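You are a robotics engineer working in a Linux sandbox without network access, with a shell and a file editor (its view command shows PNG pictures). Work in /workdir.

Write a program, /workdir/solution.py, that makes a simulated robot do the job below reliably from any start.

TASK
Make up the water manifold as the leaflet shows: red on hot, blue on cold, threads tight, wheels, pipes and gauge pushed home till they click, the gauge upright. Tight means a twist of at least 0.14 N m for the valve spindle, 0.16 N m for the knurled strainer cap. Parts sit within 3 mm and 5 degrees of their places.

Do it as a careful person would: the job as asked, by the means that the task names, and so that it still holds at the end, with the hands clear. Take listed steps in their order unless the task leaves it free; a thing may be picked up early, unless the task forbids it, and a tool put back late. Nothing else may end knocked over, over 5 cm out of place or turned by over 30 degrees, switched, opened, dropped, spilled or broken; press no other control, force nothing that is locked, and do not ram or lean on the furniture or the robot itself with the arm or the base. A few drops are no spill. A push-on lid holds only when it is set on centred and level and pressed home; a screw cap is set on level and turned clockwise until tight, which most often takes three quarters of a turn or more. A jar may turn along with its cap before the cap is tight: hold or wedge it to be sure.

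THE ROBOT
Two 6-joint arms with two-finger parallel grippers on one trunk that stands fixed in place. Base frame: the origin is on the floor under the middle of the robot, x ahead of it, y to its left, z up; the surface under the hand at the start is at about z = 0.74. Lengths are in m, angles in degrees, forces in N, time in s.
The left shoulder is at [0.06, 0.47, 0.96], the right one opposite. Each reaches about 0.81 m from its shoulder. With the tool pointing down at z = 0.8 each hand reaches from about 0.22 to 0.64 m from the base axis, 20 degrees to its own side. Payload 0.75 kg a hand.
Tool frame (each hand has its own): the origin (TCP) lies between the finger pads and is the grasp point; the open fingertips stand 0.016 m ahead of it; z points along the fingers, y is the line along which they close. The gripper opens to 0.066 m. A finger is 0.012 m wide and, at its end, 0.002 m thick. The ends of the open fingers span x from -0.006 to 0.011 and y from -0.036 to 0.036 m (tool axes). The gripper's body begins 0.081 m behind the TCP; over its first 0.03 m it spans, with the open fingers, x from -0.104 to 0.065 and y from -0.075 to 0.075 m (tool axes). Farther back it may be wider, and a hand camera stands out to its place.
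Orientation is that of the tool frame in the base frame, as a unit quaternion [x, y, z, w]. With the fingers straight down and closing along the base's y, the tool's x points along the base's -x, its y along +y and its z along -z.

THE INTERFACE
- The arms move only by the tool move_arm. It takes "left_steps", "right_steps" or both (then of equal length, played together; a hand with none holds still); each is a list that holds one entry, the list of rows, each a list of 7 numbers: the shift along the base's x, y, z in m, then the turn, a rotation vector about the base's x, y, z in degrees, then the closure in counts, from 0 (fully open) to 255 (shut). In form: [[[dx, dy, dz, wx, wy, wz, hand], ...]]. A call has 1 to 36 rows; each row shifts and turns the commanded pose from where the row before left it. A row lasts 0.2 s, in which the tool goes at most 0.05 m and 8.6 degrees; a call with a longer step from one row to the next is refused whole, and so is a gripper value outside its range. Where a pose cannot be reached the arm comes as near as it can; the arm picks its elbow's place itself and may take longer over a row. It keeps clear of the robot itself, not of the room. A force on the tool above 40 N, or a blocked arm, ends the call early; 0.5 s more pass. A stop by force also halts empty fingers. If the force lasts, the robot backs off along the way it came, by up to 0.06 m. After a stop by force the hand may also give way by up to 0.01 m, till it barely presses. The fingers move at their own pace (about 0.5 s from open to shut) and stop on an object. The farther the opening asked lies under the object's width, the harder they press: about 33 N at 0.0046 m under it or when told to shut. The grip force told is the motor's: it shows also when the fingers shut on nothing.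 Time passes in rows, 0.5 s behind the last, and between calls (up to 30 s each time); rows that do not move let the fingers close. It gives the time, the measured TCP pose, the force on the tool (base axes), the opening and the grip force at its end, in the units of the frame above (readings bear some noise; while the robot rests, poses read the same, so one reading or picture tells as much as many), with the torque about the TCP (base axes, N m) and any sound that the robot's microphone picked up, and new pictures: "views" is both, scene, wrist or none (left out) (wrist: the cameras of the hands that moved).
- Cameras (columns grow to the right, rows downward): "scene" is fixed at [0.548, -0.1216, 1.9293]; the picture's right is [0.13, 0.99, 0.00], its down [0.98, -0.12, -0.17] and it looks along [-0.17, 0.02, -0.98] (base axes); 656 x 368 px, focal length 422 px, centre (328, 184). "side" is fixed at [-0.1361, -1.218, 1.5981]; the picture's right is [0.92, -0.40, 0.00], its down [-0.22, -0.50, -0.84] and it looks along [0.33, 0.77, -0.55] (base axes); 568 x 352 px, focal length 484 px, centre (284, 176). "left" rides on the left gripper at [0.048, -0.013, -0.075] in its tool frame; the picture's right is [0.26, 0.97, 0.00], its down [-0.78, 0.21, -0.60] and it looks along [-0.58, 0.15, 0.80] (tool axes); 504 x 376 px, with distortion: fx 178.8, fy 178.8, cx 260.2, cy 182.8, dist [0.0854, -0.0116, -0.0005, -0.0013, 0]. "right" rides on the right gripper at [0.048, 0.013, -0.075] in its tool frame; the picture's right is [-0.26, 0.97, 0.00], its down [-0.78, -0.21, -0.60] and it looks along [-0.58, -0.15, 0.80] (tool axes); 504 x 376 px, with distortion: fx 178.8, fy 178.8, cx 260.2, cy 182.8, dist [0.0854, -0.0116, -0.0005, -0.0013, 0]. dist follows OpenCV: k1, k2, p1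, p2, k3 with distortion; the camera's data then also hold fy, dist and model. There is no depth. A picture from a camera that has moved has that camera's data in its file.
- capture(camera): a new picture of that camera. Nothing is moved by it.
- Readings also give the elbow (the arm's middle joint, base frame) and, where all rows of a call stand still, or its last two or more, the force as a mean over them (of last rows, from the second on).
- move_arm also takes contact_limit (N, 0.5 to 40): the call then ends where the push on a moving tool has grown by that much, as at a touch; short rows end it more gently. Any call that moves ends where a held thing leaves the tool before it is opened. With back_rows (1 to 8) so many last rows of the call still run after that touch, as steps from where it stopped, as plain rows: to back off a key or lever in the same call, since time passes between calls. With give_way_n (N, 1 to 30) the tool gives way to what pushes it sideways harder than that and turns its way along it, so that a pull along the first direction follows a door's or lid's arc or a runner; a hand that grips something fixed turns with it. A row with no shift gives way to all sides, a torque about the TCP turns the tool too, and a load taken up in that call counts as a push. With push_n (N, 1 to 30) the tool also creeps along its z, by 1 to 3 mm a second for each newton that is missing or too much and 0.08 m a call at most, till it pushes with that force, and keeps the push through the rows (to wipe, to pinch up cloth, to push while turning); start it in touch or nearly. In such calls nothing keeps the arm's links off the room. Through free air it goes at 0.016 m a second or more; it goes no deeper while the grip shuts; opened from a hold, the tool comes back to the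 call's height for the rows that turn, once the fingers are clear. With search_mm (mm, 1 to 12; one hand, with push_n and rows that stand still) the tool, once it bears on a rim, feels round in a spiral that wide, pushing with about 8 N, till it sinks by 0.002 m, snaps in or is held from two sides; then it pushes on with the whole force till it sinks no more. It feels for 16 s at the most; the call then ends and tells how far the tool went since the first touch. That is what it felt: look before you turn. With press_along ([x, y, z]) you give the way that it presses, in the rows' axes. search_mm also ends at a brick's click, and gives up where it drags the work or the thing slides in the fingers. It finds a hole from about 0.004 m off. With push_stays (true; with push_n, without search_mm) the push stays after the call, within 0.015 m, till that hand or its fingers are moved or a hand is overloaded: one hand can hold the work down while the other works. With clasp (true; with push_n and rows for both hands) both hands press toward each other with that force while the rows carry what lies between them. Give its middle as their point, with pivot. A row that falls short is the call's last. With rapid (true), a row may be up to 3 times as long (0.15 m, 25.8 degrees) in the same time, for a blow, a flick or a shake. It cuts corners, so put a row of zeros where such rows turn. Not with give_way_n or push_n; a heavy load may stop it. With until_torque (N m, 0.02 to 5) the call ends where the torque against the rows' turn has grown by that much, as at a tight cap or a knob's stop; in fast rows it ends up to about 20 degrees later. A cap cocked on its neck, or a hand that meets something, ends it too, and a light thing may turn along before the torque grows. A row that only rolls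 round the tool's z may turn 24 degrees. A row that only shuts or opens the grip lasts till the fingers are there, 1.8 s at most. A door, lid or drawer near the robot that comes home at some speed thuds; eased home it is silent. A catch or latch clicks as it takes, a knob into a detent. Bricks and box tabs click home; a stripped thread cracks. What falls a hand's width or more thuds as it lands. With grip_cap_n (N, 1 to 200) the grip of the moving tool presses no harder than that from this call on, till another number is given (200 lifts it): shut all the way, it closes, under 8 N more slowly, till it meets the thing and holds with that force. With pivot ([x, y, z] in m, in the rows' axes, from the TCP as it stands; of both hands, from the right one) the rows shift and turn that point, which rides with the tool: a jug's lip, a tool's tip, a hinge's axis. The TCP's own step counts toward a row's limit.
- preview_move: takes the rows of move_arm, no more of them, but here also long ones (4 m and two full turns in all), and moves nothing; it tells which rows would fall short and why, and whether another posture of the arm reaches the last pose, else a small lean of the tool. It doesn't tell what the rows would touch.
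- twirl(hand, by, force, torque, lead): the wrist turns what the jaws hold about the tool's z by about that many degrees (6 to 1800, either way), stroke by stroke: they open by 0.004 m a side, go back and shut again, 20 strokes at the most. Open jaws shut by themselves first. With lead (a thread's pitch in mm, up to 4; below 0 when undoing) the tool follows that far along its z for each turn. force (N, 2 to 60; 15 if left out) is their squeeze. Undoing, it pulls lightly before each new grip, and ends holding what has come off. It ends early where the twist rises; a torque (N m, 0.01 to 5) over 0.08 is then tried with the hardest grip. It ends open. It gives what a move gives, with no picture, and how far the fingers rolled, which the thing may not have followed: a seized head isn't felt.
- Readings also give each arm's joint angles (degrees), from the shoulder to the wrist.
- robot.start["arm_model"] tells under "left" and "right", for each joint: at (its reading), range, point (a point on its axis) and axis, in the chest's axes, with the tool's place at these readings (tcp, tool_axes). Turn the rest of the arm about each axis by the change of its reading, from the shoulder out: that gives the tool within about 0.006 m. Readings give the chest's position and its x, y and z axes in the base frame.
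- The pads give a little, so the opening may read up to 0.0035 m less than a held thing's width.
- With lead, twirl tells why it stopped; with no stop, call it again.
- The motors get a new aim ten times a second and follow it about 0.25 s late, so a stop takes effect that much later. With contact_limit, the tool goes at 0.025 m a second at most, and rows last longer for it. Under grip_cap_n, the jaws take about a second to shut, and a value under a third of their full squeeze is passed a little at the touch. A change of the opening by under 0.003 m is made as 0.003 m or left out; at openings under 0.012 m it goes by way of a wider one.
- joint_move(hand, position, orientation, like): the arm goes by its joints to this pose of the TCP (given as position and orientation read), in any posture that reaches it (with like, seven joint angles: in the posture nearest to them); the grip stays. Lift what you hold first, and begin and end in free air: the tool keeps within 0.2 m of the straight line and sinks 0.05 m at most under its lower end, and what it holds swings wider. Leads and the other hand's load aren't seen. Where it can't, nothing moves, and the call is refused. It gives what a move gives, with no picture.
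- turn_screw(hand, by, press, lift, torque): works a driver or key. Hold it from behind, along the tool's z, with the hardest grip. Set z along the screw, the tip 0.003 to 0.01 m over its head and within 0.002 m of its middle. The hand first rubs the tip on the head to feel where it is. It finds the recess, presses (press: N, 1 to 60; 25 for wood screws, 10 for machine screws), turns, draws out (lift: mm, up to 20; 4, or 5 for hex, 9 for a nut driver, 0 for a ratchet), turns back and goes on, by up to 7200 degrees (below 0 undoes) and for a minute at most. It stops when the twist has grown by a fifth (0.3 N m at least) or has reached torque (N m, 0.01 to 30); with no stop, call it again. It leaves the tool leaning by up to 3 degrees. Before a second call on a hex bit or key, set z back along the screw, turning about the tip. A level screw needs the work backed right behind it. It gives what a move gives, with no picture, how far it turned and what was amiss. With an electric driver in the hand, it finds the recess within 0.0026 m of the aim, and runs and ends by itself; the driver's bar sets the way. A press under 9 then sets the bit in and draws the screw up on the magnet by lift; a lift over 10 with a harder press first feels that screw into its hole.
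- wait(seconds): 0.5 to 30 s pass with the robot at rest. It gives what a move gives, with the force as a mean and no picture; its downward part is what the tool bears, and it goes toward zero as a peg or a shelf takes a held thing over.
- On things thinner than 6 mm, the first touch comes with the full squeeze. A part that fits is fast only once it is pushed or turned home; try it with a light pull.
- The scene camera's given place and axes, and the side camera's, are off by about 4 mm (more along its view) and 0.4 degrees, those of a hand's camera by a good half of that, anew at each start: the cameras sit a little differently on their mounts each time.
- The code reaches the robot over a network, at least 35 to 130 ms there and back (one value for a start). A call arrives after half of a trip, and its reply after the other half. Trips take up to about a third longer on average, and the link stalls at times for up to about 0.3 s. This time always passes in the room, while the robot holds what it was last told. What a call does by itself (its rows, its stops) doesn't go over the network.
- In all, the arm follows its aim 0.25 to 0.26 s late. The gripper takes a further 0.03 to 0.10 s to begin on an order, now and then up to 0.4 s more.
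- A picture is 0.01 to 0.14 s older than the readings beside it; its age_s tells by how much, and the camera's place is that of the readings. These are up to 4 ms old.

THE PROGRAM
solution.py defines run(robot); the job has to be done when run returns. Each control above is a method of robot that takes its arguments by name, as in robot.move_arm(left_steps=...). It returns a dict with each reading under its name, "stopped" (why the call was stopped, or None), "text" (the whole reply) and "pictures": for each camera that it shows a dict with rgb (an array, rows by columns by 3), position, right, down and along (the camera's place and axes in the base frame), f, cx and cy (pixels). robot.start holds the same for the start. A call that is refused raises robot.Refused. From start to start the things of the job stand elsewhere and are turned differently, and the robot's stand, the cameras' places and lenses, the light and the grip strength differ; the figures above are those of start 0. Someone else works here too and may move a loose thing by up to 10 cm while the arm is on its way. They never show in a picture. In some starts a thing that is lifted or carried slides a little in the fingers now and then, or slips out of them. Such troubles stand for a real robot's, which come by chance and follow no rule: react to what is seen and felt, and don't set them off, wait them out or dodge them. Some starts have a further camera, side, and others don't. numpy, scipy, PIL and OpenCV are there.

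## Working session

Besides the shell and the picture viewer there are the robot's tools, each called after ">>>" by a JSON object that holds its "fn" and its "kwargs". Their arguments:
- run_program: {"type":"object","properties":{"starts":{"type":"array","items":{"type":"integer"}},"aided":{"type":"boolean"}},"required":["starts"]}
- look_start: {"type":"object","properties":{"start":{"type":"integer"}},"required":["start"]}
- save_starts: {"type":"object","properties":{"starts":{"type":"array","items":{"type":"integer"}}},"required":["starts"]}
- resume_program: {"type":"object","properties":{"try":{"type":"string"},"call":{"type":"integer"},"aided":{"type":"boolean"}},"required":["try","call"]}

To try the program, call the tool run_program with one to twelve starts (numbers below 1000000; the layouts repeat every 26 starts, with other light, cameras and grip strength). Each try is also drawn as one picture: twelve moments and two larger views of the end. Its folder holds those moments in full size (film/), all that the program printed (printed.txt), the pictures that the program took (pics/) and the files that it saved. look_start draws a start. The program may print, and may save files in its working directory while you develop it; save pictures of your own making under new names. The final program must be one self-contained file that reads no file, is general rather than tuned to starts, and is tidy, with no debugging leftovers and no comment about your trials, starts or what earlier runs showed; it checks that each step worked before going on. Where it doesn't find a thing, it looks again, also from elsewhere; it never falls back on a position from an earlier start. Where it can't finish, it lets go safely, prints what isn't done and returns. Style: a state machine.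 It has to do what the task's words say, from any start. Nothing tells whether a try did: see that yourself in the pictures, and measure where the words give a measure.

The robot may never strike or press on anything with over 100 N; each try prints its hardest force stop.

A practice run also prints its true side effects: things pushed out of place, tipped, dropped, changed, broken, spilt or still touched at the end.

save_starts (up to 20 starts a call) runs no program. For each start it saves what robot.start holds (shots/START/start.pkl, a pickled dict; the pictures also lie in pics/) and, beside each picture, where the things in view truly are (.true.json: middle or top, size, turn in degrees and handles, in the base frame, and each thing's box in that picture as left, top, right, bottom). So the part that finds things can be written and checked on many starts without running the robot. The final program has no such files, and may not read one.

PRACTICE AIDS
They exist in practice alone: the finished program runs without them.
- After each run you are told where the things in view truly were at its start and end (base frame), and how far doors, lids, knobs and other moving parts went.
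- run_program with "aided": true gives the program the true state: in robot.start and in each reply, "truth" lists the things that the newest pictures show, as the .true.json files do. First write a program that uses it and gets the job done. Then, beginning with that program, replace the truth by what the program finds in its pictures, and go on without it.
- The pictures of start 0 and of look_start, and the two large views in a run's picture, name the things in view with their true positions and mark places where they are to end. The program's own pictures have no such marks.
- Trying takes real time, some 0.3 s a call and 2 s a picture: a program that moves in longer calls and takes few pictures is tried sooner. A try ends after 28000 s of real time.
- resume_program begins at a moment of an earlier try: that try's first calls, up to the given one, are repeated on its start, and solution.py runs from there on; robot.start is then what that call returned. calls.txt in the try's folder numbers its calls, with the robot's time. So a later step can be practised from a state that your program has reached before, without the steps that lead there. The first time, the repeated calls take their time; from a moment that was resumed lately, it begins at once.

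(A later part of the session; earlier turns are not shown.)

View /workdir/v/a.png

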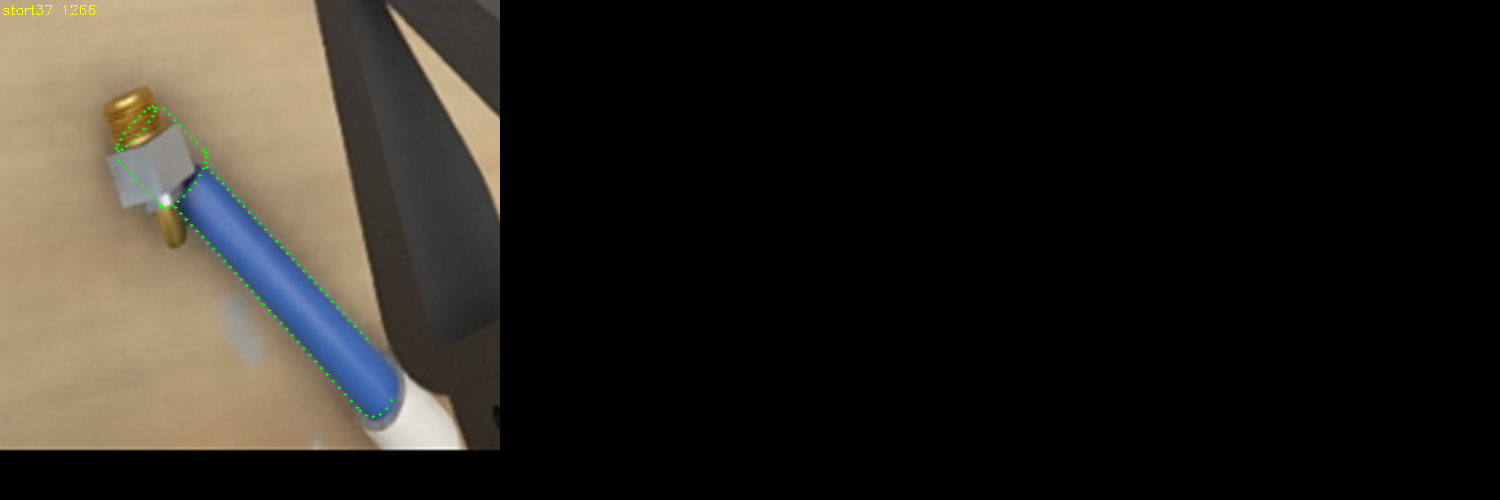

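>>> {"fn": "run_program", "kwargs": {"starts": [82,84,85,86,87,89,92,95,97,98,101,94], "aided": true}}

```text
start 82: the program ran to its end; ended at 1535 s after 1154 calls; force stops 0; side effects: none; picture: runs/036_start82/film.png
truly, at the start (base frame, m): mesh strainer middle [0.378, -0.375, 0.787], turned -63.0 degrees; valve spindle middle [0.498, 0.029, 0.752], turned 31.0 degrees; red handwheel middle [0.427, 0.096, 0.751], turned -12.0 degrees; red pipe tail middle [0.387, 0.287, 0.754], turned -90.0 degrees; valve spindle middle [0.382, -0.09, 0.752], turned 5.0 degrees; red handwheel middle [0.486, 0.262, 0.751], turned -155.0 degrees; red pipe tail middle [0.387, 0.381, 0.754], turned -90.0 degrees; valve spindle middle [0.596, -0.237, 0.752], turned 111.0 degrees; blue handwheel middle [0.351, 0.164, 0.751], turned -177.0 degrees; blue pipe tail middle [0.387, 0.237, 0.754], turned -90.0 degrees; valve spindle middle [0.33, -0.103, 0.752], turned -21.0 degrees; blue handwheel middle [0.583, 0.366, 0.751], turned 39.0 degrees; blue pipe tail middle [0.387, 0.335, 0.754], turned -90.0 degrees; knurled strainer cap middle [0.488, -0.366, 0.773], turned -74.0 degrees; pressure gauge middle [0.525, -0.464, 0.763], turned 78.0 degrees
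truly, at the end (base frame, m): mesh strainer middle [0.565, -0.19, 0.817], turned 45.0 degrees; valve spindle middle [0.565, 0.155, 0.828], turned 33.0 degrees; red handwheel middle [0.565, 0.09, 0.849], turned -61.0 degrees; red pipe tail middle [0.484, 0.09, 0.785], turned -90.0 degrees; valve spindle middle [0.565, -0.055, 0.828], turned 89.0 degrees; red handwheel middle [0.565, 0.155, 0.849], turned -45.0 degrees; red pipe tail middle [0.484, 0.155, 0.785], turned -90.0 degrees; valve spindle middle [0.565, 0.09, 0.828], turned 75.0 degrees; blue handwheel middle [0.565, -0.055, 0.849], turned 161.0 degrees; blue pipe tail middle [0.484, 0.01, 0.785], turned -90.0 degrees; valve spindle middle [0.565, 0.01, 0.828], turned 122.0 degrees; blue handwheel middle [0.565, 0.01, 0.849], turned 45.0 degrees; blue pipe tail middle [0.484, -0.055, 0.785], turned -90.0 degrees; knurled strainer cap middle [0.565, -0.19, 0.843], turned 15.0 degrees; pressure gauge middle [0.565, -0.122, 0.827], turned -90.0 degrees

start 84: the program ran to its end; ended at 1707 s after 1161 calls; force stops 1, the hardest at 40 N; side effects: none; picture: runs/036_start84/film.png
truly, at the start (base frame, m): mesh strainer middle [0.329, -0.456, 0.787], turned -92.0 degrees; valve spindle middle [0.551, -0.257, 0.755], turned 9.0 degrees; red handwheel middle [0.467, 0.227, 0.751], turned -127.0 degrees; red pipe tail middle [0.337, 0.237, 0.754], turned -90.0 degrees; valve spindle middle [0.364, -0.559, 0.752], turned -8.0 degrees; red handwheel middle [0.649, 0.321, 0.751], turned 138.0 degrees; red pipe tail middle [0.337, 0.331, 0.754], turned -90.0 degrees; valve spindle middle [0.423, -0.166, 0.752], turned 74.0 degrees; blue handwheel middle [0.273, 0.097, 0.751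], turned 17.0 degrees; blue pipe tail middle [0.337, 0.187, 0.754], turned -90.0 degrees; valve spindle middle [0.437, -0.082, 0.752], turned 87.0 degrees; blue handwheel middle [0.579, 0.336, 0.751], turned -109.0 degrees; blue pipe tail middle [0.337, 0.285, 0.754], turned -90.0 degrees; knurled strainer cap middle [0.39, -0.474, 0.773], turned -91.0 degrees; pressure gauge middle [0.33, -0.185, 0.763], turned 20.0 degrees; leaflet middle [0.748, -0.052, 0.873], turned -100.0 degrees
truly, at the end (base frame, m): mesh strainer middle [0.514, -0.24, 0.817], turned -92.0 degrees; valve spindle middle [0.515, -0.105, 0.828], turned 101.0 degrees; red handwheel middle [0.515, 0.105, 0.849], turned -150.0 degrees; red pipe tail middle [0.434, 0.105, 0.785], turned -90.0 degrees; valve spindle middle [0.515, 0.04, 0.828], turned 103.0 degrees; red handwheel middle [0.515, 0.04, 0.849], turned 88.0 degrees; red pipe tail middle [0.434, 0.04, 0.785], turned -90.0 degrees; valve spindle middle [0.515, -0.04, 0.828], turned 71.0 degrees; blue handwheel middle [0.515, -0.04, 0.849], turned -105.0 degrees; blue pipe tail middle [0.434, -0.04, 0.785], turned -90.0 degrees; valve spindle middle [0.515, 0.105, 0.828], turned -16.0 degrees; blue handwheel middle [0.515, -0.105, 0.849], turned -61.0 degrees; blue pipe tail middle [0.434, -0.105, 0.785], turned -90.0 degrees; knurled strainer cap middle [0.515, -0.24, 0.843], turned -54.0 degrees; pressure gauge middle [0.515, -0.172, 0.827], turned -90.0 degrees; folded orange t-shirt middle [0.445, 0.738, 0.769], turned -89.0 degrees
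insert: the right arm stopped in row 2 (right hand): the force on the tool passed its limit at 40 N (the readings are from after the stop); the commanded pose is now the measured one

start 85: the program ran to its end; ended at 1670 s after 1190 calls; force stops 0; side effects: none; picture: runs/036_start85/film.png
truly, at the start (base frame, m): mesh strainer middle [0.374, -0.401, 0.787], turned -79.0 degrees; valve spindle middle [0.311, -0.156, 0.752], turned -29.0 degrees; red handwheel middle [0.484, 0.02, 0.751], turned 176.0 degrees; red pipe tail middle [0.387, 0.287, 0.754], turned -90.0 degrees; valve spindle middle [0.443, -0.204, 0.752], turned -148.0 degrees; red handwheel middle [0.664, 0.242, 0.751], turned -93.0 degrees; red pipe tail middle [0.387, 0.381, 0.754], turned -90.0 degrees; valve spindle middle [0.48, -0.497, 0.752], turned 143.0 degrees; blue handwheel middle [0.333, 0.098, 0.751], turned 15.0 degrees; blue pipe tail middle [0.387, 0.237, 0.754], turned -90.0 degrees; valve spindle middle [0.274, -0.291, 0.752], turned -96.0 degrees; blue handwheel middle [0.483, 0.452, 0.751], turned 72.0 degrees; blue pipe tail middle [0.387, 0.335, 0.754], turned -90.0 degrees; knurled strainer cap middle [0.427, -0.42, 0.773], turned -108.0 degrees; pressure gauge middle [0.409, -0.092, 0.763], turned -84.0 degrees
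truly, at the end (base frame, m): mesh strainer middle [0.565, -0.191, 0.817], turned 11.0 degrees; valve spindle middle [0.565, 0.09, 0.828], turned 19.0 degrees; red handwheel middle [0.565, 0.155, 0.849], turned 103.0 degrees; red pipe tail middle [0.484, 0.155, 0.785], turned -90.0 degrees; valve spindle middle [0.565, 0.01, 0.828], turned 96.0 degrees; red handwheel middle [0.565, 0.09, 0.849], turned -119.0 degrees; red pipe tail middle [0.484, 0.09, 0.785], turned -90.0 degrees; valve spindle middle [0.565, -0.055, 0.828], turned 77.0 degrees; blue handwheel middle [0.565, -0.055, 0.849], turned 46.0 degrees; blue pipe tail middle [0.484, 0.01, 0.785], turned -90.0 degrees; valve spindle middle [0.565, 0.155, 0.828], turned 39.0 degrees; blue handwheel middle [0.565, 0.01, 0.849], turned 74.0 degrees; blue pipe tail middle [0.484, -0.055, 0.785], turned -90.0 degrees; knurled strainer cap middle [0.565, -0.19, 0.843], turned 147.0 degrees; pressure gauge middle [0.565, -0.122, 0.827], turned -90.0 degrees
choose: no blue wheel can be taken

start 86: the program ran to its end; ended at 1410 s after 1065 calls; force stops 0; side effects: none; picture: runs/036_start86/film.png
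truly, at the start (base frame, m): mesh strainer middle [0.329, -0.311, 0.787], turned -124.0 degrees; valve spindle middle [0.331, -0.444, 0.752], turned 6.0 degrees; red handwheel middle [0.271, 0.212, 0.751], turned 128.0 degrees; red pipe tail middle [0.337, 0.387, 0.754], turned -90.0 degrees; valve spindle middle [0.307, -0.006, 0.752], turned -69.0 degrees; red handwheel middle [0.567, 0.4, 0.751], turned 13.0 degrees; red pipe tail middle [0.337, 0.481, 0.754], turned -90.0 degrees; valve spindle middle [0.296, -0.379, 0.752], turned 76.0 degrees; blue handwheel middle [0.486, 0.391, 0.751], turned 19.0 degrees; blue pipe tail middle [0.337, 0.337, 0.754], turned -90.0 degrees; valve spindle middle [0.421, -0.041, 0.752], turned -108.0 degrees; blue handwheel middle [0.614, 0.461, 0.751], turned -178.0 degrees; blue pipe tail middle [0.337, 0.435, 0.754], turned -90.0 degrees; knurled strainer cap middle [0.43, -0.291, 0.773], turned -118.0 degrees; pressure gauge middle [0.5, -0.15, 0.763], turned 23.0 degrees
truly, at the end (base frame, m): mesh strainer middle [0.515, -0.091, 0.817], turned 36.0 degrees; valve spindle middle [0.515, 0.045, 0.828], turned 109.0 degrees; red handwheel middle [0.515, 0.255, 0.849], turned -120.0 degrees; red pipe tail middle [0.434, 0.19, 0.785], turned -90.0 degrees; valve spindle middle [0.515, 0.19, 0.828], turned -18.0 degrees; red handwheel middle [0.515, 0.19, 0.849], turned -60.0 degrees; red pipe tail middle [0.434, 0.255, 0.785], turned -90.0 degrees; valve spindle middle [0.515, 0.255, 0.828], turned -12.0 degrees; blue handwheel middle [0.515, 0.045, 0.849], turned 30.0 degrees; blue pipe tail middle [0.434, 0.045, 0.785], turned -90.0 degrees; valve spindle middle [0.515, 0.11, 0.828], turned 89.0 degrees; blue handwheel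 middle [0.515, 0.11, 0.849], turned 180.0 degrees; blue pipe tail middle [0.434, 0.11, 0.785], turned -90.0 degrees; knurled strainer cap middle [0.515, -0.09, 0.843], turned 103.0 degrees; pressure gauge middle [0.515, -0.022, 0.827], turned -90.0 degrees

start 87: the program ran to its end; ended at 1476 s after 1133 calls; force stops 0; side effects: none; picture: runs/036_start87/film.png
truly, at the start (base frame, m): mesh strainer middle [0.363, -0.31, 0.787], turned -110.0 degrees; valve spindle middle [0.631, -0.143, 0.752], turned 109.0 degrees; red handwheel middle [0.601, 0.514, 0.751], turned 83.0 degrees; red pipe tail middle [0.337, 0.387, 0.754], turned -90.0 degrees; valve spindle middle [0.294, -0.069, 0.752], turned 109.0 degrees; red handwheel middle [0.446, 0.389, 0.751], turned -86.0 degrees; red pipe tail middle [0.337, 0.481, 0.754], turned -90.0 degrees; valve spindle middle [0.382, -0.099, 0.752], turned -163.0 degrees; blue handwheel middle [0.356, 0.133, 0.751], turned 11.0 degrees; blue pipe tail middle [0.337, 0.337, 0.754], turned -90.0 degrees; valve spindle middle [0.498, -0.415, 0.752], turned -17.0 degrees; blue handwheel middle [0.434, 0.247, 0.751], turned 110.0 degrees; blue pipe tail middle [0.337, 0.435, 0.754], turned -90.0 degrees; knurled strainer cap middle [0.438, -0.311, 0.773], turned -82.0 degrees; pressure gauge middle [0.38, -0.002, 0.763], turned 132.0 degrees
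truly, at the end (base frame, m): mesh strainer middle [0.515, -0.091, 0.817], turned -139.0 degrees; valve spindle middle [0.515, 0.255, 0.828], turned 14.0 degrees; red handwheel middle [0.515, 0.255, 0.849], turned 51.0 degrees; red pipe tail middle [0.434, 0.255, 0.785], turned -90.0 degrees; valve spindle middle [0.515, 0.19, 0.828], turned 88.0 degrees; red handwheel middle [0.515, 0.19, 0.849], turned -15.0 degrees; red pipe tail middle [0.434, 0.19, 0.785], turned -90.0 degrees; valve spindle middle [0.515, 0.11, 0.828], turned 50.0 degrees; blue handwheel middle [0.515, 0.11, 0.849], turned 42.0 degrees; blue pipe tail middle [0.434, 0.11, 0.785], turned -90.0 degrees; valve spindle middle [0.515, 0.045, 0.828], turned 110.0 degrees; blue handwheel middle [0.515, 0.045, 0.849], turned 47.0 degrees; blue pipe tail middle [0.434, 0.045, 0.785], turned -90.0 degrees; knurled strainer cap middle [0.515, -0.09, 0.843], turned 67.0 degrees; pressure gauge middle [0.515, -0.022, 0.827], turned -90.0 degrees

start 89: the program ran to its end; ended at 1498 s after 1127 calls; force stops 0; side effects: none; picture: runs/036_start89/film.png
truly, at the start (base frame, m): mesh strainer middle [0.421, -0.354, 0.787], turned -79.0 degrees; valve spindle middle [0.3, -0.213, 0.752], turned -51.0 degrees; red handwheel middle [0.333, 0.22, 0.751], turned -28.0 degrees; red pipe tail middle [0.387, 0.337, 0.754], turned -90.0 degrees; valve spindle middle [0.436, -0.085, 0.752], turned -97.0 degrees; red handwheel middle [0.538, 0.417, 0.751], turned 7.0 degrees; red pipe tail middle [0.387, 0.431, 0.754], turned -90.0 degrees; valve spindle middle [0.396, -0.023, 0.752], turned -73.0 degrees; blue handwheel middle [0.42, 0.076, 0.751], turned 144.0 degrees; blue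 pipe tail middle [0.387, 0.287, 0.754], turned -90.0 degrees; valve spindle middle [0.521, -0.466, 0.752], turned 104.0 degrees; blue handwheel middle [0.638, 0.497, 0.751], turned 85.0 degrees; blue pipe tail middle [0.387, 0.385, 0.754], turned -90.0 degrees; knurled strainer cap middle [0.489, -0.356, 0.773], turned -93.0 degrees; pressure gauge middle [0.559, -0.227, 0.763], turned -108.0 degrees
truly, at the end (base frame, m): mesh strainer middle [0.565, -0.14, 0.817], turned 165.0 degrees; valve spindle middle [0.565, 0.205, 0.828], turned 30.0 degrees; red handwheel middle [0.565, 0.14, 0.849], turned -120.0 degrees; red pipe tail middle [0.484, 0.14, 0.785], turned -90.0 degrees; valve spindle middle [0.565, 0.06, 0.828], turned 151.0 degrees; red handwheel middle [0.565, 0.205, 0.849], turned -14.0 degrees; red pipe tail middle [0.484, 0.205, 0.785], turned -90.0 degrees; valve spindle middle [0.565, -0.005, 0.828], turned 150.0 degrees; blue handwheel middle [0.565, -0.005, 0.849], turned 105.0 degrees; blue pipe tail middle [0.484, -0.005, 0.785], turned -90.0 degrees; valve spindle middle [0.565, 0.14, 0.828], turned 33.0 degrees; blue handwheel middle [0.565, 0.06, 0.849], turned 60.0 degrees; blue pipe tail middle [0.484, 0.06, 0.785], turned -90.0 degrees; knurled strainer cap middle [0.565, -0.14, 0.843], turned 72.0 degrees; pressure gauge middle [0.565, -0.072, 0.827], turned -90.0 degrees

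start 92: the program ran to its end; ended at 1667 s after 1202 calls; force stops 0; side effects: none; picture: runs/036_start92/film.png
truly, at the start (base frame, m): mesh strainer middle [0.425, -0.458, 0.787], turned -91.0 degrees; valve spindle middle [0.627, -0.349, 0.752], turned 54.0 degrees; red handwheel middle [0.316, 0.112, 0.751], turned -168.0 degrees; red pipe tail middle [0.387, 0.237, 0.754], turned -90.0 degrees; valve spindle middle [0.434, -0.153, 0.752], turned -140.0 degrees; red handwheel middle [0.439, 0.102, 0.751], turned -123.0 degrees; red pipe tail middle [0.387, 0.331, 0.754], turned -90.0 degrees; valve spindle middle [0.315, -0.414, 0.752], turned -156.0 degrees; blue handwheel middle [0.693, 0.173, 0.751], turned -20.0 degrees; blue pipe tail middle [0.387, 0.187, 0.754], turned -90.0 degrees; valve spindle middle [0.456, -0.245, 0.752], turned 163.0 degrees; blue handwheel middle [0.424, -0.029, 0.751], turned -6.0 degrees; blue pipe tail middle [0.387, 0.285, 0.754], turned -90.0 degrees; knurled strainer cap middle [0.487, -0.458, 0.773], turned -110.0 degrees; pressure gauge middle [0.373, -0.581, 0.763], turned -99.0 degrees
truly, at the end (base frame, m): mesh strainer middle [0.565, -0.24, 0.817], turned 5.0 degrees; valve spindle middle [0.565, -0.105, 0.828], turned 146.0 degrees; red handwheel middle [0.565, 0.105, 0.849], turned -90.0 degrees; red pipe tail middle [0.484, 0.04, 0.785], turned -90.0 degrees; valve spindle middle [0.565, -0.04, 0.828], turned 93.0 degrees; red handwheel middle [0.565, 0.04, 0.849], turned 166.0 degrees; red pipe tail middle [0.484, 0.105, 0.785], turned -90.0 degrees; valve spindle middle [0.565, 0.105, 0.828], turned 8.0 degrees; blue handwheel middle [0.565, -0.105, 0.849], turned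 -104.0 degrees; blue pipe tail middle [0.484, -0.04, 0.785], turned -90.0 degrees; valve spindle middle [0.565, 0.04, 0.828], turned 90.0 degrees; blue handwheel middle [0.565, -0.04, 0.849], turned -30.0 degrees; blue pipe tail middle [0.484, -0.105, 0.785], turned -90.0 degrees; knurled strainer cap middle [0.565, -0.24, 0.843], turned -1.0 degrees; pressure gauge middle [0.565, -0.172, 0.827], turned -90.0 degrees; folded orange t-shirt middle [0.495, 0.738, 0.769], turned -89.0 degrees

start 95: the program ran to its end; ended at 1503 s after 1159 calls; force stops 0; side effects: none; picture: runs/036_start95/film.png
truly, at the start (base frame, m): mesh strainer middle [0.422, -0.352, 0.787], turned -112.0 degrees; valve spindle middle [0.348, 0.113, 0.752], turned -22.0 degrees; red handwheel middle [0.492, 0.376, 0.751], turned 124.0 degrees; red pipe tail middle [0.387, 0.337, 0.754], turned -90.0 degrees; valve spindle middle [0.273, -0.068, 0.752], turned -106.0 degrees; red handwheel middle [0.442, 0.178, 0.751], turned 44.0 degrees; red pipe tail middle [0.387, 0.431, 0.754], turned -90.0 degrees; valve spindle middle [0.458, -0.441, 0.752], turned 40.0 degrees; blue handwheel middle [0.295, 0.317, 0.751], turned 33.0 degrees; blue pipe tail middle [0.387, 0.287, 0.754], turned -90.0 degrees; valve spindle middle [0.619, -0.291, 0.752], turned 82.0 degrees; blue handwheel middle [0.569, 0.479, 0.751], turned 150.0 degrees; blue pipe tail middle [0.387, 0.385, 0.754], turned -90.0 degrees; knurled strainer cap middle [0.498, -0.296, 0.773], turned -89.0 degrees; pressure gauge middle [0.424, -0.005, 0.763], turned -34.0 degrees
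truly, at the end (base frame, m): mesh strainer middle [0.565, -0.139, 0.817], turned 178.0 degrees; valve spindle middle [0.565, 0.06, 0.828], turned 90.0 degrees; red handwheel middle [0.565, 0.205, 0.849], turned 59.0 degrees; red pipe tail middle [0.484, 0.14, 0.785], turned -90.0 degrees; valve spindle middle [0.565, 0.205, 0.828], turned 21.0 degrees; red handwheel middle [0.565, 0.14, 0.849], turned 45.0 degrees; red pipe tail middle [0.484, 0.205, 0.785], turned -90.0 degrees; valve spindle middle [0.565, -0.005, 0.828], turned 106.0 degrees; blue handwheel middle [0.565, 0.06, 0.849], turned 120.0 degrees; blue pipe tail middle [0.484, -0.005, 0.785], turned -90.0 degrees; valve spindle middle [0.565, 0.14, 0.828], turned 32.0 degrees; blue handwheel middle [0.565, -0.005, 0.849], turned 29.0 degrees; blue pipe tail middle [0.484, 0.06, 0.785], turned -90.0 degrees; knurled strainer cap middle [0.565, -0.14, 0.843], turned 9.0 degrees; pressure gauge middle [0.565, -0.072, 0.827], turned -91.0 degrees

start 97: the program ran to its end; ended at 2205 s after 1745 calls; force stops 4, the hardest at 46 N; side effects: none; picture: runs/036_start97/film.png
truly, at the start (base frame, m): mesh strainer middle [0.448, -0.298, 0.787], turned -101.0 degrees; valve spindle middle [0.33, 0.07, 0.752], turned -174.0 degrees; red handwheel middle [0.352, 0.233, 0.751], turned 45.0 degrees; red pipe tail middle [0.337, 0.387, 0.754], turned -90.0 degrees; valve spindle middle [0.428, -0.01, 0.752], turned 145.0 degrees; red handwheel middle [0.697, 0.342, 0.751], turned 163.0 degrees; red pipe tail middle [0.337, 0.481, 0.754], turned -90.0 degrees; valve spindle middle [0.298, -0.006, 0.752], turned -47.0 degrees; blue handwheel middle [0.528, 0.384, 0.751],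 turned 65.0 degrees; blue pipe tail middle [0.337, 0.337, 0.754], turned -90.0 degrees; valve spindle middle [0.402, 0.094, 0.752], turned 28.0 degrees; blue handwheel middle [0.595, 0.354, 0.751], turned -39.0 degrees; blue pipe tail middle [0.337, 0.435, 0.754], turned -90.0 degrees; knurled strainer cap middle [0.385, -0.307, 0.773], turned -78.0 degrees; pressure gauge middle [0.578, 0.059, 0.763], turned 88.0 degrees
truly, at the end (base frame, m): mesh strainer middle [0.514, -0.09, 0.817], turned -180.0 degrees; valve spindle middle [0.515, 0.045, 0.828], turned 74.0 degrees; red handwheel middle [0.515, 0.19, 0.849], turned 168.0 degrees; red pipe tail middle [0.434, 0.19, 0.785], turned -90.0 degrees; valve spindle middle [0.515, 0.11, 0.828], turned 89.0 degrees; red handwheel middle [0.697, 0.342, 0.751], turned 163.0 degrees; red pipe tail middle [0.434, 0.255, 0.785], turned -90.0 degrees; valve spindle middle [0.515, 0.255, 0.834], turned -67.0 degrees; blue handwheel middle [0.515, 0.045, 0.849], turned 89.0 degrees; blue pipe tail middle [0.434, 0.045, 0.785], turned -90.0 degrees; valve spindle middle [0.515, 0.19, 0.828], turned 32.0 degrees; blue handwheel middle [0.515, 0.11, 0.849], turned -61.0 degrees; blue pipe tail middle [0.434, 0.11, 0.785], turned -90.0 degrees; knurled strainer cap middle [0.515, -0.09, 0.843], turned 117.0 degrees; pressure gauge middle [0.515, -0.022, 0.827], turned -90.0 degrees
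insert: the spindle 1 does not go in
insert: the left arm stopped (left hand): the force on the tool passed its limit at 46 N (the readings are from after the stop); the commanded pose is now the measured one
lay: the left arm stopped (left hand): the force on the tool passed its limit at 40 N (the readings are from after the stop); the commanded pose is now the measured one
lay: the left arm stopped (left hand): the force on the tool passed its limit at 40 N (the readings are from after the stop); the commanded pose is now the measured one
lay: the left arm stopped (left hand): the force on the tool passed its limit at 40 N (the readings are from after the stop); the commanded pose is now the measured one
choose: no spindle can be taken
choose: no spindle can be taken
choose: no spindle can be taken
choose: no spindle can be taken
choose: no spindle can be taken

start 98: the program ran to its end; ended at 1489 s after 1130 calls; force stops 0; side effects: none; picture: runs/036_start98/film.png
truly, at the start (base frame, m): mesh strainer middle [0.488, -0.415, 0.787], turned -88.0 degrees; valve spindle middle [0.294, -0.417, 0.752], turned -37.0 degrees; red handwheel middle [0.416, 0.03, 0.751], turned 76.0 degrees; red pipe tail middle [0.387, 0.187, 0.754], turned -90.0 degrees; valve spindle middle [0.475, -0.169, 0.752], turned -110.0 degrees; red handwheel middle [0.493, 0.371, 0.751], turned 75.0 degrees; red pipe tail middle [0.387, 0.281, 0.754], turned -90.0 degrees; valve spindle middle [0.595, -0.485, 0.752], turned 63.0 degrees; blue handwheel middle [0.296, -0.217, 0.751], turned 134.0 degrees; blue pipe tail middle [0.387, 0.137, 0.754], turned -90.0 degrees; valve spindle middle [0.363, -0.212, 0.752], turned 18.0 degrees; blue handwheel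 middle [0.335, -0.068, 0.751], turned -80.0 degrees; blue pipe tail middle [0.387, 0.235, 0.754], turned -90.0 degrees; knurled strainer cap middle [0.448, -0.511, 0.773], turned -93.0 degrees; pressure gauge middle [0.444, -0.283, 0.763], turned -11.0 degrees
truly, at the end (base frame, m): mesh strainer middle [0.565, -0.29, 0.817], turned 56.0 degrees; valve spindle middle [0.565, -0.155, 0.828], turned 93.0 degrees; red handwheel middle [0.565, -0.01, 0.849], turned 30.0 degrees; red pipe tail middle [0.484, -0.01, 0.785], turned -90.0 degrees; valve spindle middle [0.565, -0.01, 0.828], turned 152.0 degrees; red handwheel middle [0.565, 0.055, 0.849], turned 145.0 degrees; red pipe tail middle [0.484, 0.055, 0.785], turned -90.0 degrees; valve spindle middle [0.565, -0.09, 0.828], turned 90.0 degrees; blue handwheel middle [0.565, -0.09, 0.849], turned -45.0 degrees; blue pipe tail middle [0.484, -0.155, 0.785], turned -90.0 degrees; valve spindle middle [0.565, 0.055, 0.828], turned 105.0 degrees; blue handwheel middle [0.565, -0.155, 0.849], turned -15.0 degrees; blue pipe tail middle [0.484, -0.09, 0.785], turned -90.0 degrees; knurled strainer cap middle [0.565, -0.29, 0.843], turned -20.0 degrees; pressure gauge middle [0.565, -0.222, 0.827], turned -91.0 degrees; folded orange t-shirt middle [0.495, 0.688, 0.769], turned -89.0 degrees
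close_in: the spindle is not where it was

start 101: the program ran to its end; ended at 1611 s after 1106 calls; force stops 0; side effects: none; picture: runs/036_start101/film.png
truly, at the start (base frame, m): mesh strainer middle [0.358, -0.463, 0.787], turned -106.0 degrees; valve spindle middle [0.428, -0.208, 0.752], turned 56.0 degrees; red handwheel middle [0.612, 0.19, 0.751], turned 122.0 degrees; red pipe tail middle [0.337, 0.237, 0.754], turned -90.0 degrees; valve spindle middle [0.281, -0.134, 0.752], turned -84.0 degrees; red handwheel middle [0.418, 0.094, 0.751], turned -74.0 degrees; red pipe tail middle [0.337, 0.331, 0.754], turned -90.0 degrees; valve spindle middle [0.35, -0.607, 0.752], turned -4.0 degrees; blue handwheel middle [0.37, -0.141, 0.751], turned -91.0 degrees; blue pipe tail middle [0.337, 0.187, 0.754], turned -90.0 degrees; valve spindle middle [0.403, -0.069, 0.752], turned 9.0 degrees; blue handwheel middle [0.335, 0.053, 0.751], turned 178.0 degrees; blue pipe tail middle [0.337, 0.285, 0.754], turned -90.0 degrees; knurled strainer cap middle [0.44, -0.473, 0.773], turned -101.0 degrees; pressure gauge middle [0.436, -0.305, 0.763], turned -164.0 degrees; leaflet middle [0.716, -0.181, 0.873], turned -89.0 degrees
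truly, at the end (base frame, m): mesh strainer middle [0.514, -0.24, 0.817], turned -74.0 degrees; valve spindle middle [0.515, -0.105, 0.828], turned 85.0 degrees; red handwheel middle [0.515, 0.105, 0.849], turned 90.0 degrees; red pipe tail middle [0.434, 0.04, 0.785], turned -90.0 degrees; valve spindle middle [0.515, 0.105, 0.828], turned -15.0 degrees; red handwheel middle [0.515, 0.04, 0.849], turned -179.0 degrees; red pipe tail middle [0.434, 0.105, 0.785], turned -90.0 degrees; valve spindle middle [0.515, -0.04, 0.828], turned 97.0 degrees; blue handwheel middle [0.515, -0.105, 0.849], turned -91.0 degrees; blue pipe tail middle [0.434, -0.04, 0.785], turned -90.0 degrees; valve spindle middle [0.515, 0.04, 0.828], turned 96.0 degrees; blue handwheel middle [0.515, -0.04, 0.849], turned 135.0 degrees; blue pipe tail middle [0.434, -0.105, 0.785], turned -90.0 degrees; knurled strainer cap middle [0.515, -0.24, 0.843], turned -55.0 degrees; pressure gauge middle [0.515, -0.172, 0.827], turned -90.0 degrees; folded orange t-shirt middle [0.445, 0.738, 0.769], turned -89.0 degrees

start 94: the program ran to its end; ended at 1613 s after 1206 calls; force stops 0; side effects: none; picture: runs/036_start94/film.png
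truly, at the start (base frame, m): mesh strainer middle [0.333, -0.404, 0.787], turned -86.0 degrees; valve spindle middle [0.375, 0.073, 0.752], turned -132.0 degrees; red handwheel middle [0.62, 0.169, 0.751], turned -116.0 degrees; red pipe tail middle [0.337, 0.287, 0.754], turned -90.0 degrees; valve spindle middle [0.433, -0.208, 0.752], turned -76.0 degrees; red handwheel middle [0.585, 0.031, 0.751], turned 18.0 degrees; red pipe tail middle [0.337, 0.381, 0.754], turned -90.0 degrees; valve spindle middle [0.555, -0.53, 0.752], turned 112.0 degrees; blue handwheel middle [0.502, 0.264, 0.751], turned 74.0 degrees; blue pipe tail middle [0.337, 0.237, 0.754], turned -90.0 degrees; valve spindle middle [0.396, 0.005, 0.752], turned 175.0 degrees; blue handwheel middle [0.43, 0.441, 0.751], turned -18.0 degrees; blue pipe tail middle [0.337, 0.335, 0.754], turned -90.0 degrees; knurled strainer cap middle [0.438, -0.356, 0.773], turned -74.0 degrees; pressure gauge middle [0.408, -0.123, 0.763], turned -109.0 degrees
truly, at the end (base frame, m): mesh strainer middle [0.515, -0.189, 0.817], turned -11.0 degrees; valve spindle middle [0.515, 0.09, 0.828], turned 105.0 degrees; red handwheel middle [0.515, 0.155, 0.849], turned -106.0 degrees; red pipe tail middle [0.434, 0.09, 0.785], turned -90.0 degrees; valve spindle middle [0.515, -0.055, 0.828], turned 91.0 degrees; red handwheel middle [0.515, 0.09, 0.849], turned -30.0 degrees; red pipe tail middle [0.434, 0.155, 0.785], turned -90.0 degrees; valve spindle middle [0.515, 0.155, 0.828], turned -13.0 degrees; blue handwheel middle [0.515, 0.01, 0.849], turned 105.0 degrees; blue pipe tail middle [0.434, 0.01, 0.785], turned -90.0 degrees; valve spindle middle [0.515, 0.01, 0.828], turned 74.0 degrees; blue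 handwheel middle [0.515, -0.055, 0.849], turned 1.0 degrees; blue pipe tail middle [0.434, -0.055, 0.785], turned -90.0 degrees; knurled strainer cap middle [0.515, -0.19, 0.843], turned 78.0 degrees; pressure gauge middle [0.515, -0.122, 0.827], turned -90.0 degrees; folded orange t-shirt middle [0.445, 0.788, 0.769], turned -89.0 degrees
close_in: the spindle is not where it was
close_in: the spindle is not where it was
pick: the fingers did not close on the spindle as they should
```

```bash
cd /workdir; python dev/lg.py 036_start97 | cut -c1-700 | sed -n 1,32p
```

```text
 [0 set_up] [3 calibrate]
 [35 survey]...............
 [74 choose] gauge left 9.4 lay [ 63. -196. 23.] tilt0 w49 skew16 lean24 [74 close_in] [79 pick] h.42 [87 lay] laying left 0.5 tip (0,) tilt0 refused refused h.43..
 [106 choose] spindle left 4.6 direct [-184. -184. 13.] tilt90 w25 skew0 lean50 [106 close_in] [111 pick] h.61 [121 insert] refused refused refused refused h.69 h.65 h.60[-2.2 0.4 2.1] sink3.7(F11/23) h.62[-0.2 0.1 -4. ] [141 let_go] [144 screw] left 2.8 (25, 60)----------------- T(26.5/0.22/1.9) T(24.4/0.32/2.3) [258 inspect] seated 0.71 [ 0.1 0.1 -12.1] OK
 [263 choose] spindle left 6.7 direct [-167. -229. 12.] tilt90 w25 skew0 lean40 [263 close_in] [269 pick] h.72 [277 insert] h.74 h.74 h.69[0.2 -1. 4.1] sink7.1(F2/10) h.70[-0.4 0.1 -7.1] [290 let_go] [293 screw] left 1.9 (15, 120)-------- T(24.6/0.32/2.3) T(26.5/0.29/1.3) [366 inspect] seated 0.70 [ 0.1 0.1 -12.1] OK
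 [370 choose] spindle left 8.5 lay [-113. -162. 12.] tilt90 w25 skew-0 lean0 [370 close_in] [374 pick] h.70 [380 lay] laying left 4.4 tip (0,) tilt90 h.69..
 [392 choose] spindle left 4.3 direct [-176. -172. 12.] tilt90 w25 skew0 lean45 [392 close_in] [396 pick] h.73 [402 insert] h.55 h.65 h.70[1.7 0.9 3.7] sink5.4(F11/23) h.58[0.5 0.4 -3.9] sink4.3(F20/28) h.52[0.9 0.5 -4. ] h.55[1.2 -0.6 5.6] sink3.4(F11/21) h.62[0.2 0.3 -4. ] [433 let_go] [436 screw] left 0.1 (0, 180)----- T(23.3/0.28/1.8) T(23.3/0.28/1.3) [524 inspect] seated 0.69 [ -0. 0.3 -12. ] OK
 [528 choose] spindle left 7.8 lay [-217. -263. 11.] tilt91 w25 skew0 lean0 [528 close_in] [532 pick] h.70 [538 lay] laying left 3.9 tip (0,) tilt90 h.71..
 [552 choose] spindle left 3.9 direct [-216. -232. 13.] tilt90 w25 skew0 lean50 [552 close_in] [557 pick] h.62 [563 insert] h.68 h.59 h.69[-1.9 -0.3 3.6] sink3.5(F11/20) h.58[1.4 0.3 -2.8] h.60[-0.1 0.5 4.4] sink2.8(F11/19) h.61[0.8 0.4 -3.2] sink4.3(F20/31) h.60[1. 0.5 -3. ] h.61[-0.3 0.9 4.2] sink3.1(F11/17) h.58[0.2 0.2 -3.4] sink4.1(F20/33) h.56[-0.1 0.1 -3.7] h.59[-1.6 0.1 4.3] sink3.5(F11/23) h.60[-0.1 0.1 -3.5] sink3.8(F20/32) h.59[0.3 0.4 -3.6] h.62[-0.4 -0.1 4.8] sink3.1(F11/19) h.53[0.1 0.2 -3.3] sink3.3(F20/35) h.53[0.1 0.3 -3.5] h.56[-1.1 -0.3 4.2] sink2.6(F11/19) h.59[0.1 0.3 -3.1] sink3.5(F20/30) h.58[0. 0.1 -3.1] h.59[-0.1 0.1 -3. ] sink3.2(F11/23) h.63[-0.1 -0.1 -3.3] sink3.2
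 [762 recover] [763 insert] !764 joint_move stopped (left hand): the force on the tool passed its limit at 46 N (the readings are from after the stop); the commanded pose is n >>insert: the left arm stopped (left hand): the force on the tool passed its limit at 46 N (the readings are from after the stop)
 [764 recover] [765 lay] laying left 118.4 tip (-70,) tilt90 !766 joint_move stopped (left hand): the force on the tool passed its limit at 40 N (the readings are from after the stop); the commanded pose is n >>lay: the left arm stopped (left hand): the force on the tool passed its limit at 40 N (the readings are from after the stop); t
 [766 recover] [767 lay] laying left 118.4 tip (-70,) tilt90 !768 joint_move stopped (left hand): the force on the tool passed its limit at 40 N (the readings are from after the stop); the commanded pose is n >>lay: the left arm stopped (left hand): the force on the tool passed its limit at 40 N (the readings are from after the stop); t
 [768 recover] [769 lay] laying left 118.4 tip (-70,) tilt90 !770 joint_move stopped (left hand): the force on the tool passed its limit at 40 N (the readings are from after the stop); the commanded pose is n >>lay: the left arm stopped (left hand): the force on the tool passed its limit at 40 N (the readings are from after the stop); t
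 [770 recover]
 [773 survey]..........................
 [854 choose] nothing none >>choose: no spindle can be taken
 [854 survey]..........................
 [934 choose] nothing none >>choose: no spindle can be taken
 [934 survey]..........................
 [1014 choose] nothing none >>choose: no spindle can be taken
 [1014 survey]..........................
 [1095 choose] nothing none >>choose: no spindle can be taken
 [1095 survey]..........................
 [1177 choose] nothing none >>choose: no spindle can be taken
 [1177 survey]..........................
 [1258 choose] blue wheel left 0.8 direct [ 13. 128. 12.] tilt0 w36 skew0 lean35 [1258 close_in] [1263 pick] h.83 [1269 insert] h.84 h.83 h.84[0. -0.3 3. ] sink10.2(F2/-3) h.83[-0.3 -0.2 -9.5] [1283 push] snap sink12.0(F14/21) [1287 let_go] [1290 inspect] seated 0.82 [ -0.1 0.2 -12.4] OK
 [1293 choose] blue wheel left 0.7 direct [81. 99. 12.] tilt0 w36 skew0 lean20 [1293 close_in] [1299 pick] h.81 [1307 insert] h.78 h.80 h.81[0.6 -0.4 8.2] sink11.5(F2/6) h.74[-0.2 0.3 -11.8] [1319 push] snap sink14.5(F17/26) [1324 let_go] [1327 inspect] seated 0.88 [ -0. -0. -12.5] OK
 [1330 choose] red wheel left 0.8 direct [-163. -22. 11.] tilt0 w36 skew0 lean15 [1330 close_in] [1334 pick] h.84 [1340 insert] h.77 h.74 h.71[-0.1 -1. 3.9] sink12.0(F8/8) h.73[0. 0.4 -11.1] [1353 push] snap sink13.1(F17/22) [1358 let_go] [1361 inspect] seated 0.86 [ 0.1 0.2 -12.7] OK
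 [1364 choose] strainer right 0.4 direct [ -69. -553. 48.] tilt0 w22 skew-0 lean20 [1364 close_in] [1369 pick] h.85 [1375 insert] h.74 h.83 h.77[-0.3 0.4 3.3] sink37.1(F5/2) h.79[-1.6 -1.9 -37.3] [1391 let_go] [1394 inspect] seated 0.72 [ -0.1 -0.1 -39.6] OK
 [1398 choose] cap right 0.4 direct [-132. -561. 33.] tilt0 w38 skew0 lean20 [1398 close_in] [1403 pick] h.85 [1409 insert] h.84 h.80 h.78[-1.4 -0.1 2.4] sink10.1(F11/17) h.87[-0. -0.7 -9.7] [1424 let_go] [1427 screw] right 1.7 (20, 120)-------- T(38.4/0.25/1.1) T(39.1/0.29/1.7) [1499 inspect] seated 0.79 [ 0.4 -0.1 -14.2] OK
 [1504 choose] gauge left 5.1 lay [-117. -277. 17.] tilt53 w49 skew-0 lean20 [1504 close_in] [1508 pick] h.74 [1516 lay] laying left 2.0 tip (0,) tilt0 h.70..
 [1528 choose] dial 133.0/133 gauge right 5.9 direct [-175. -251. 23.] tilt1 w49 skew0 lean25 [1531 close_in] [1535 pick] h.66 [1543 insert] h.64 h.64 h.66[-1. -0.7 3.8] sink12.1(F5/7) h.66[-0.5 0. -11.7] [1556 push] snap sink12.4(F17/17) [1561 let_go] [1564 inspect] seated 0.82 [ -0.2 1.1 -13.1] dial -120.4/-120 [1567 twist] right 7.1 (30, -50) [1576 inspect] seated 0.81 [ -0.1 1.2 -13. ] dial -96.3/-96 [1579 twist] right 1.7 (25, -10) [1592 inspect] seated 0.81 [ -0.1 1.2 -13.2] dial -90.3/-90 OK
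```

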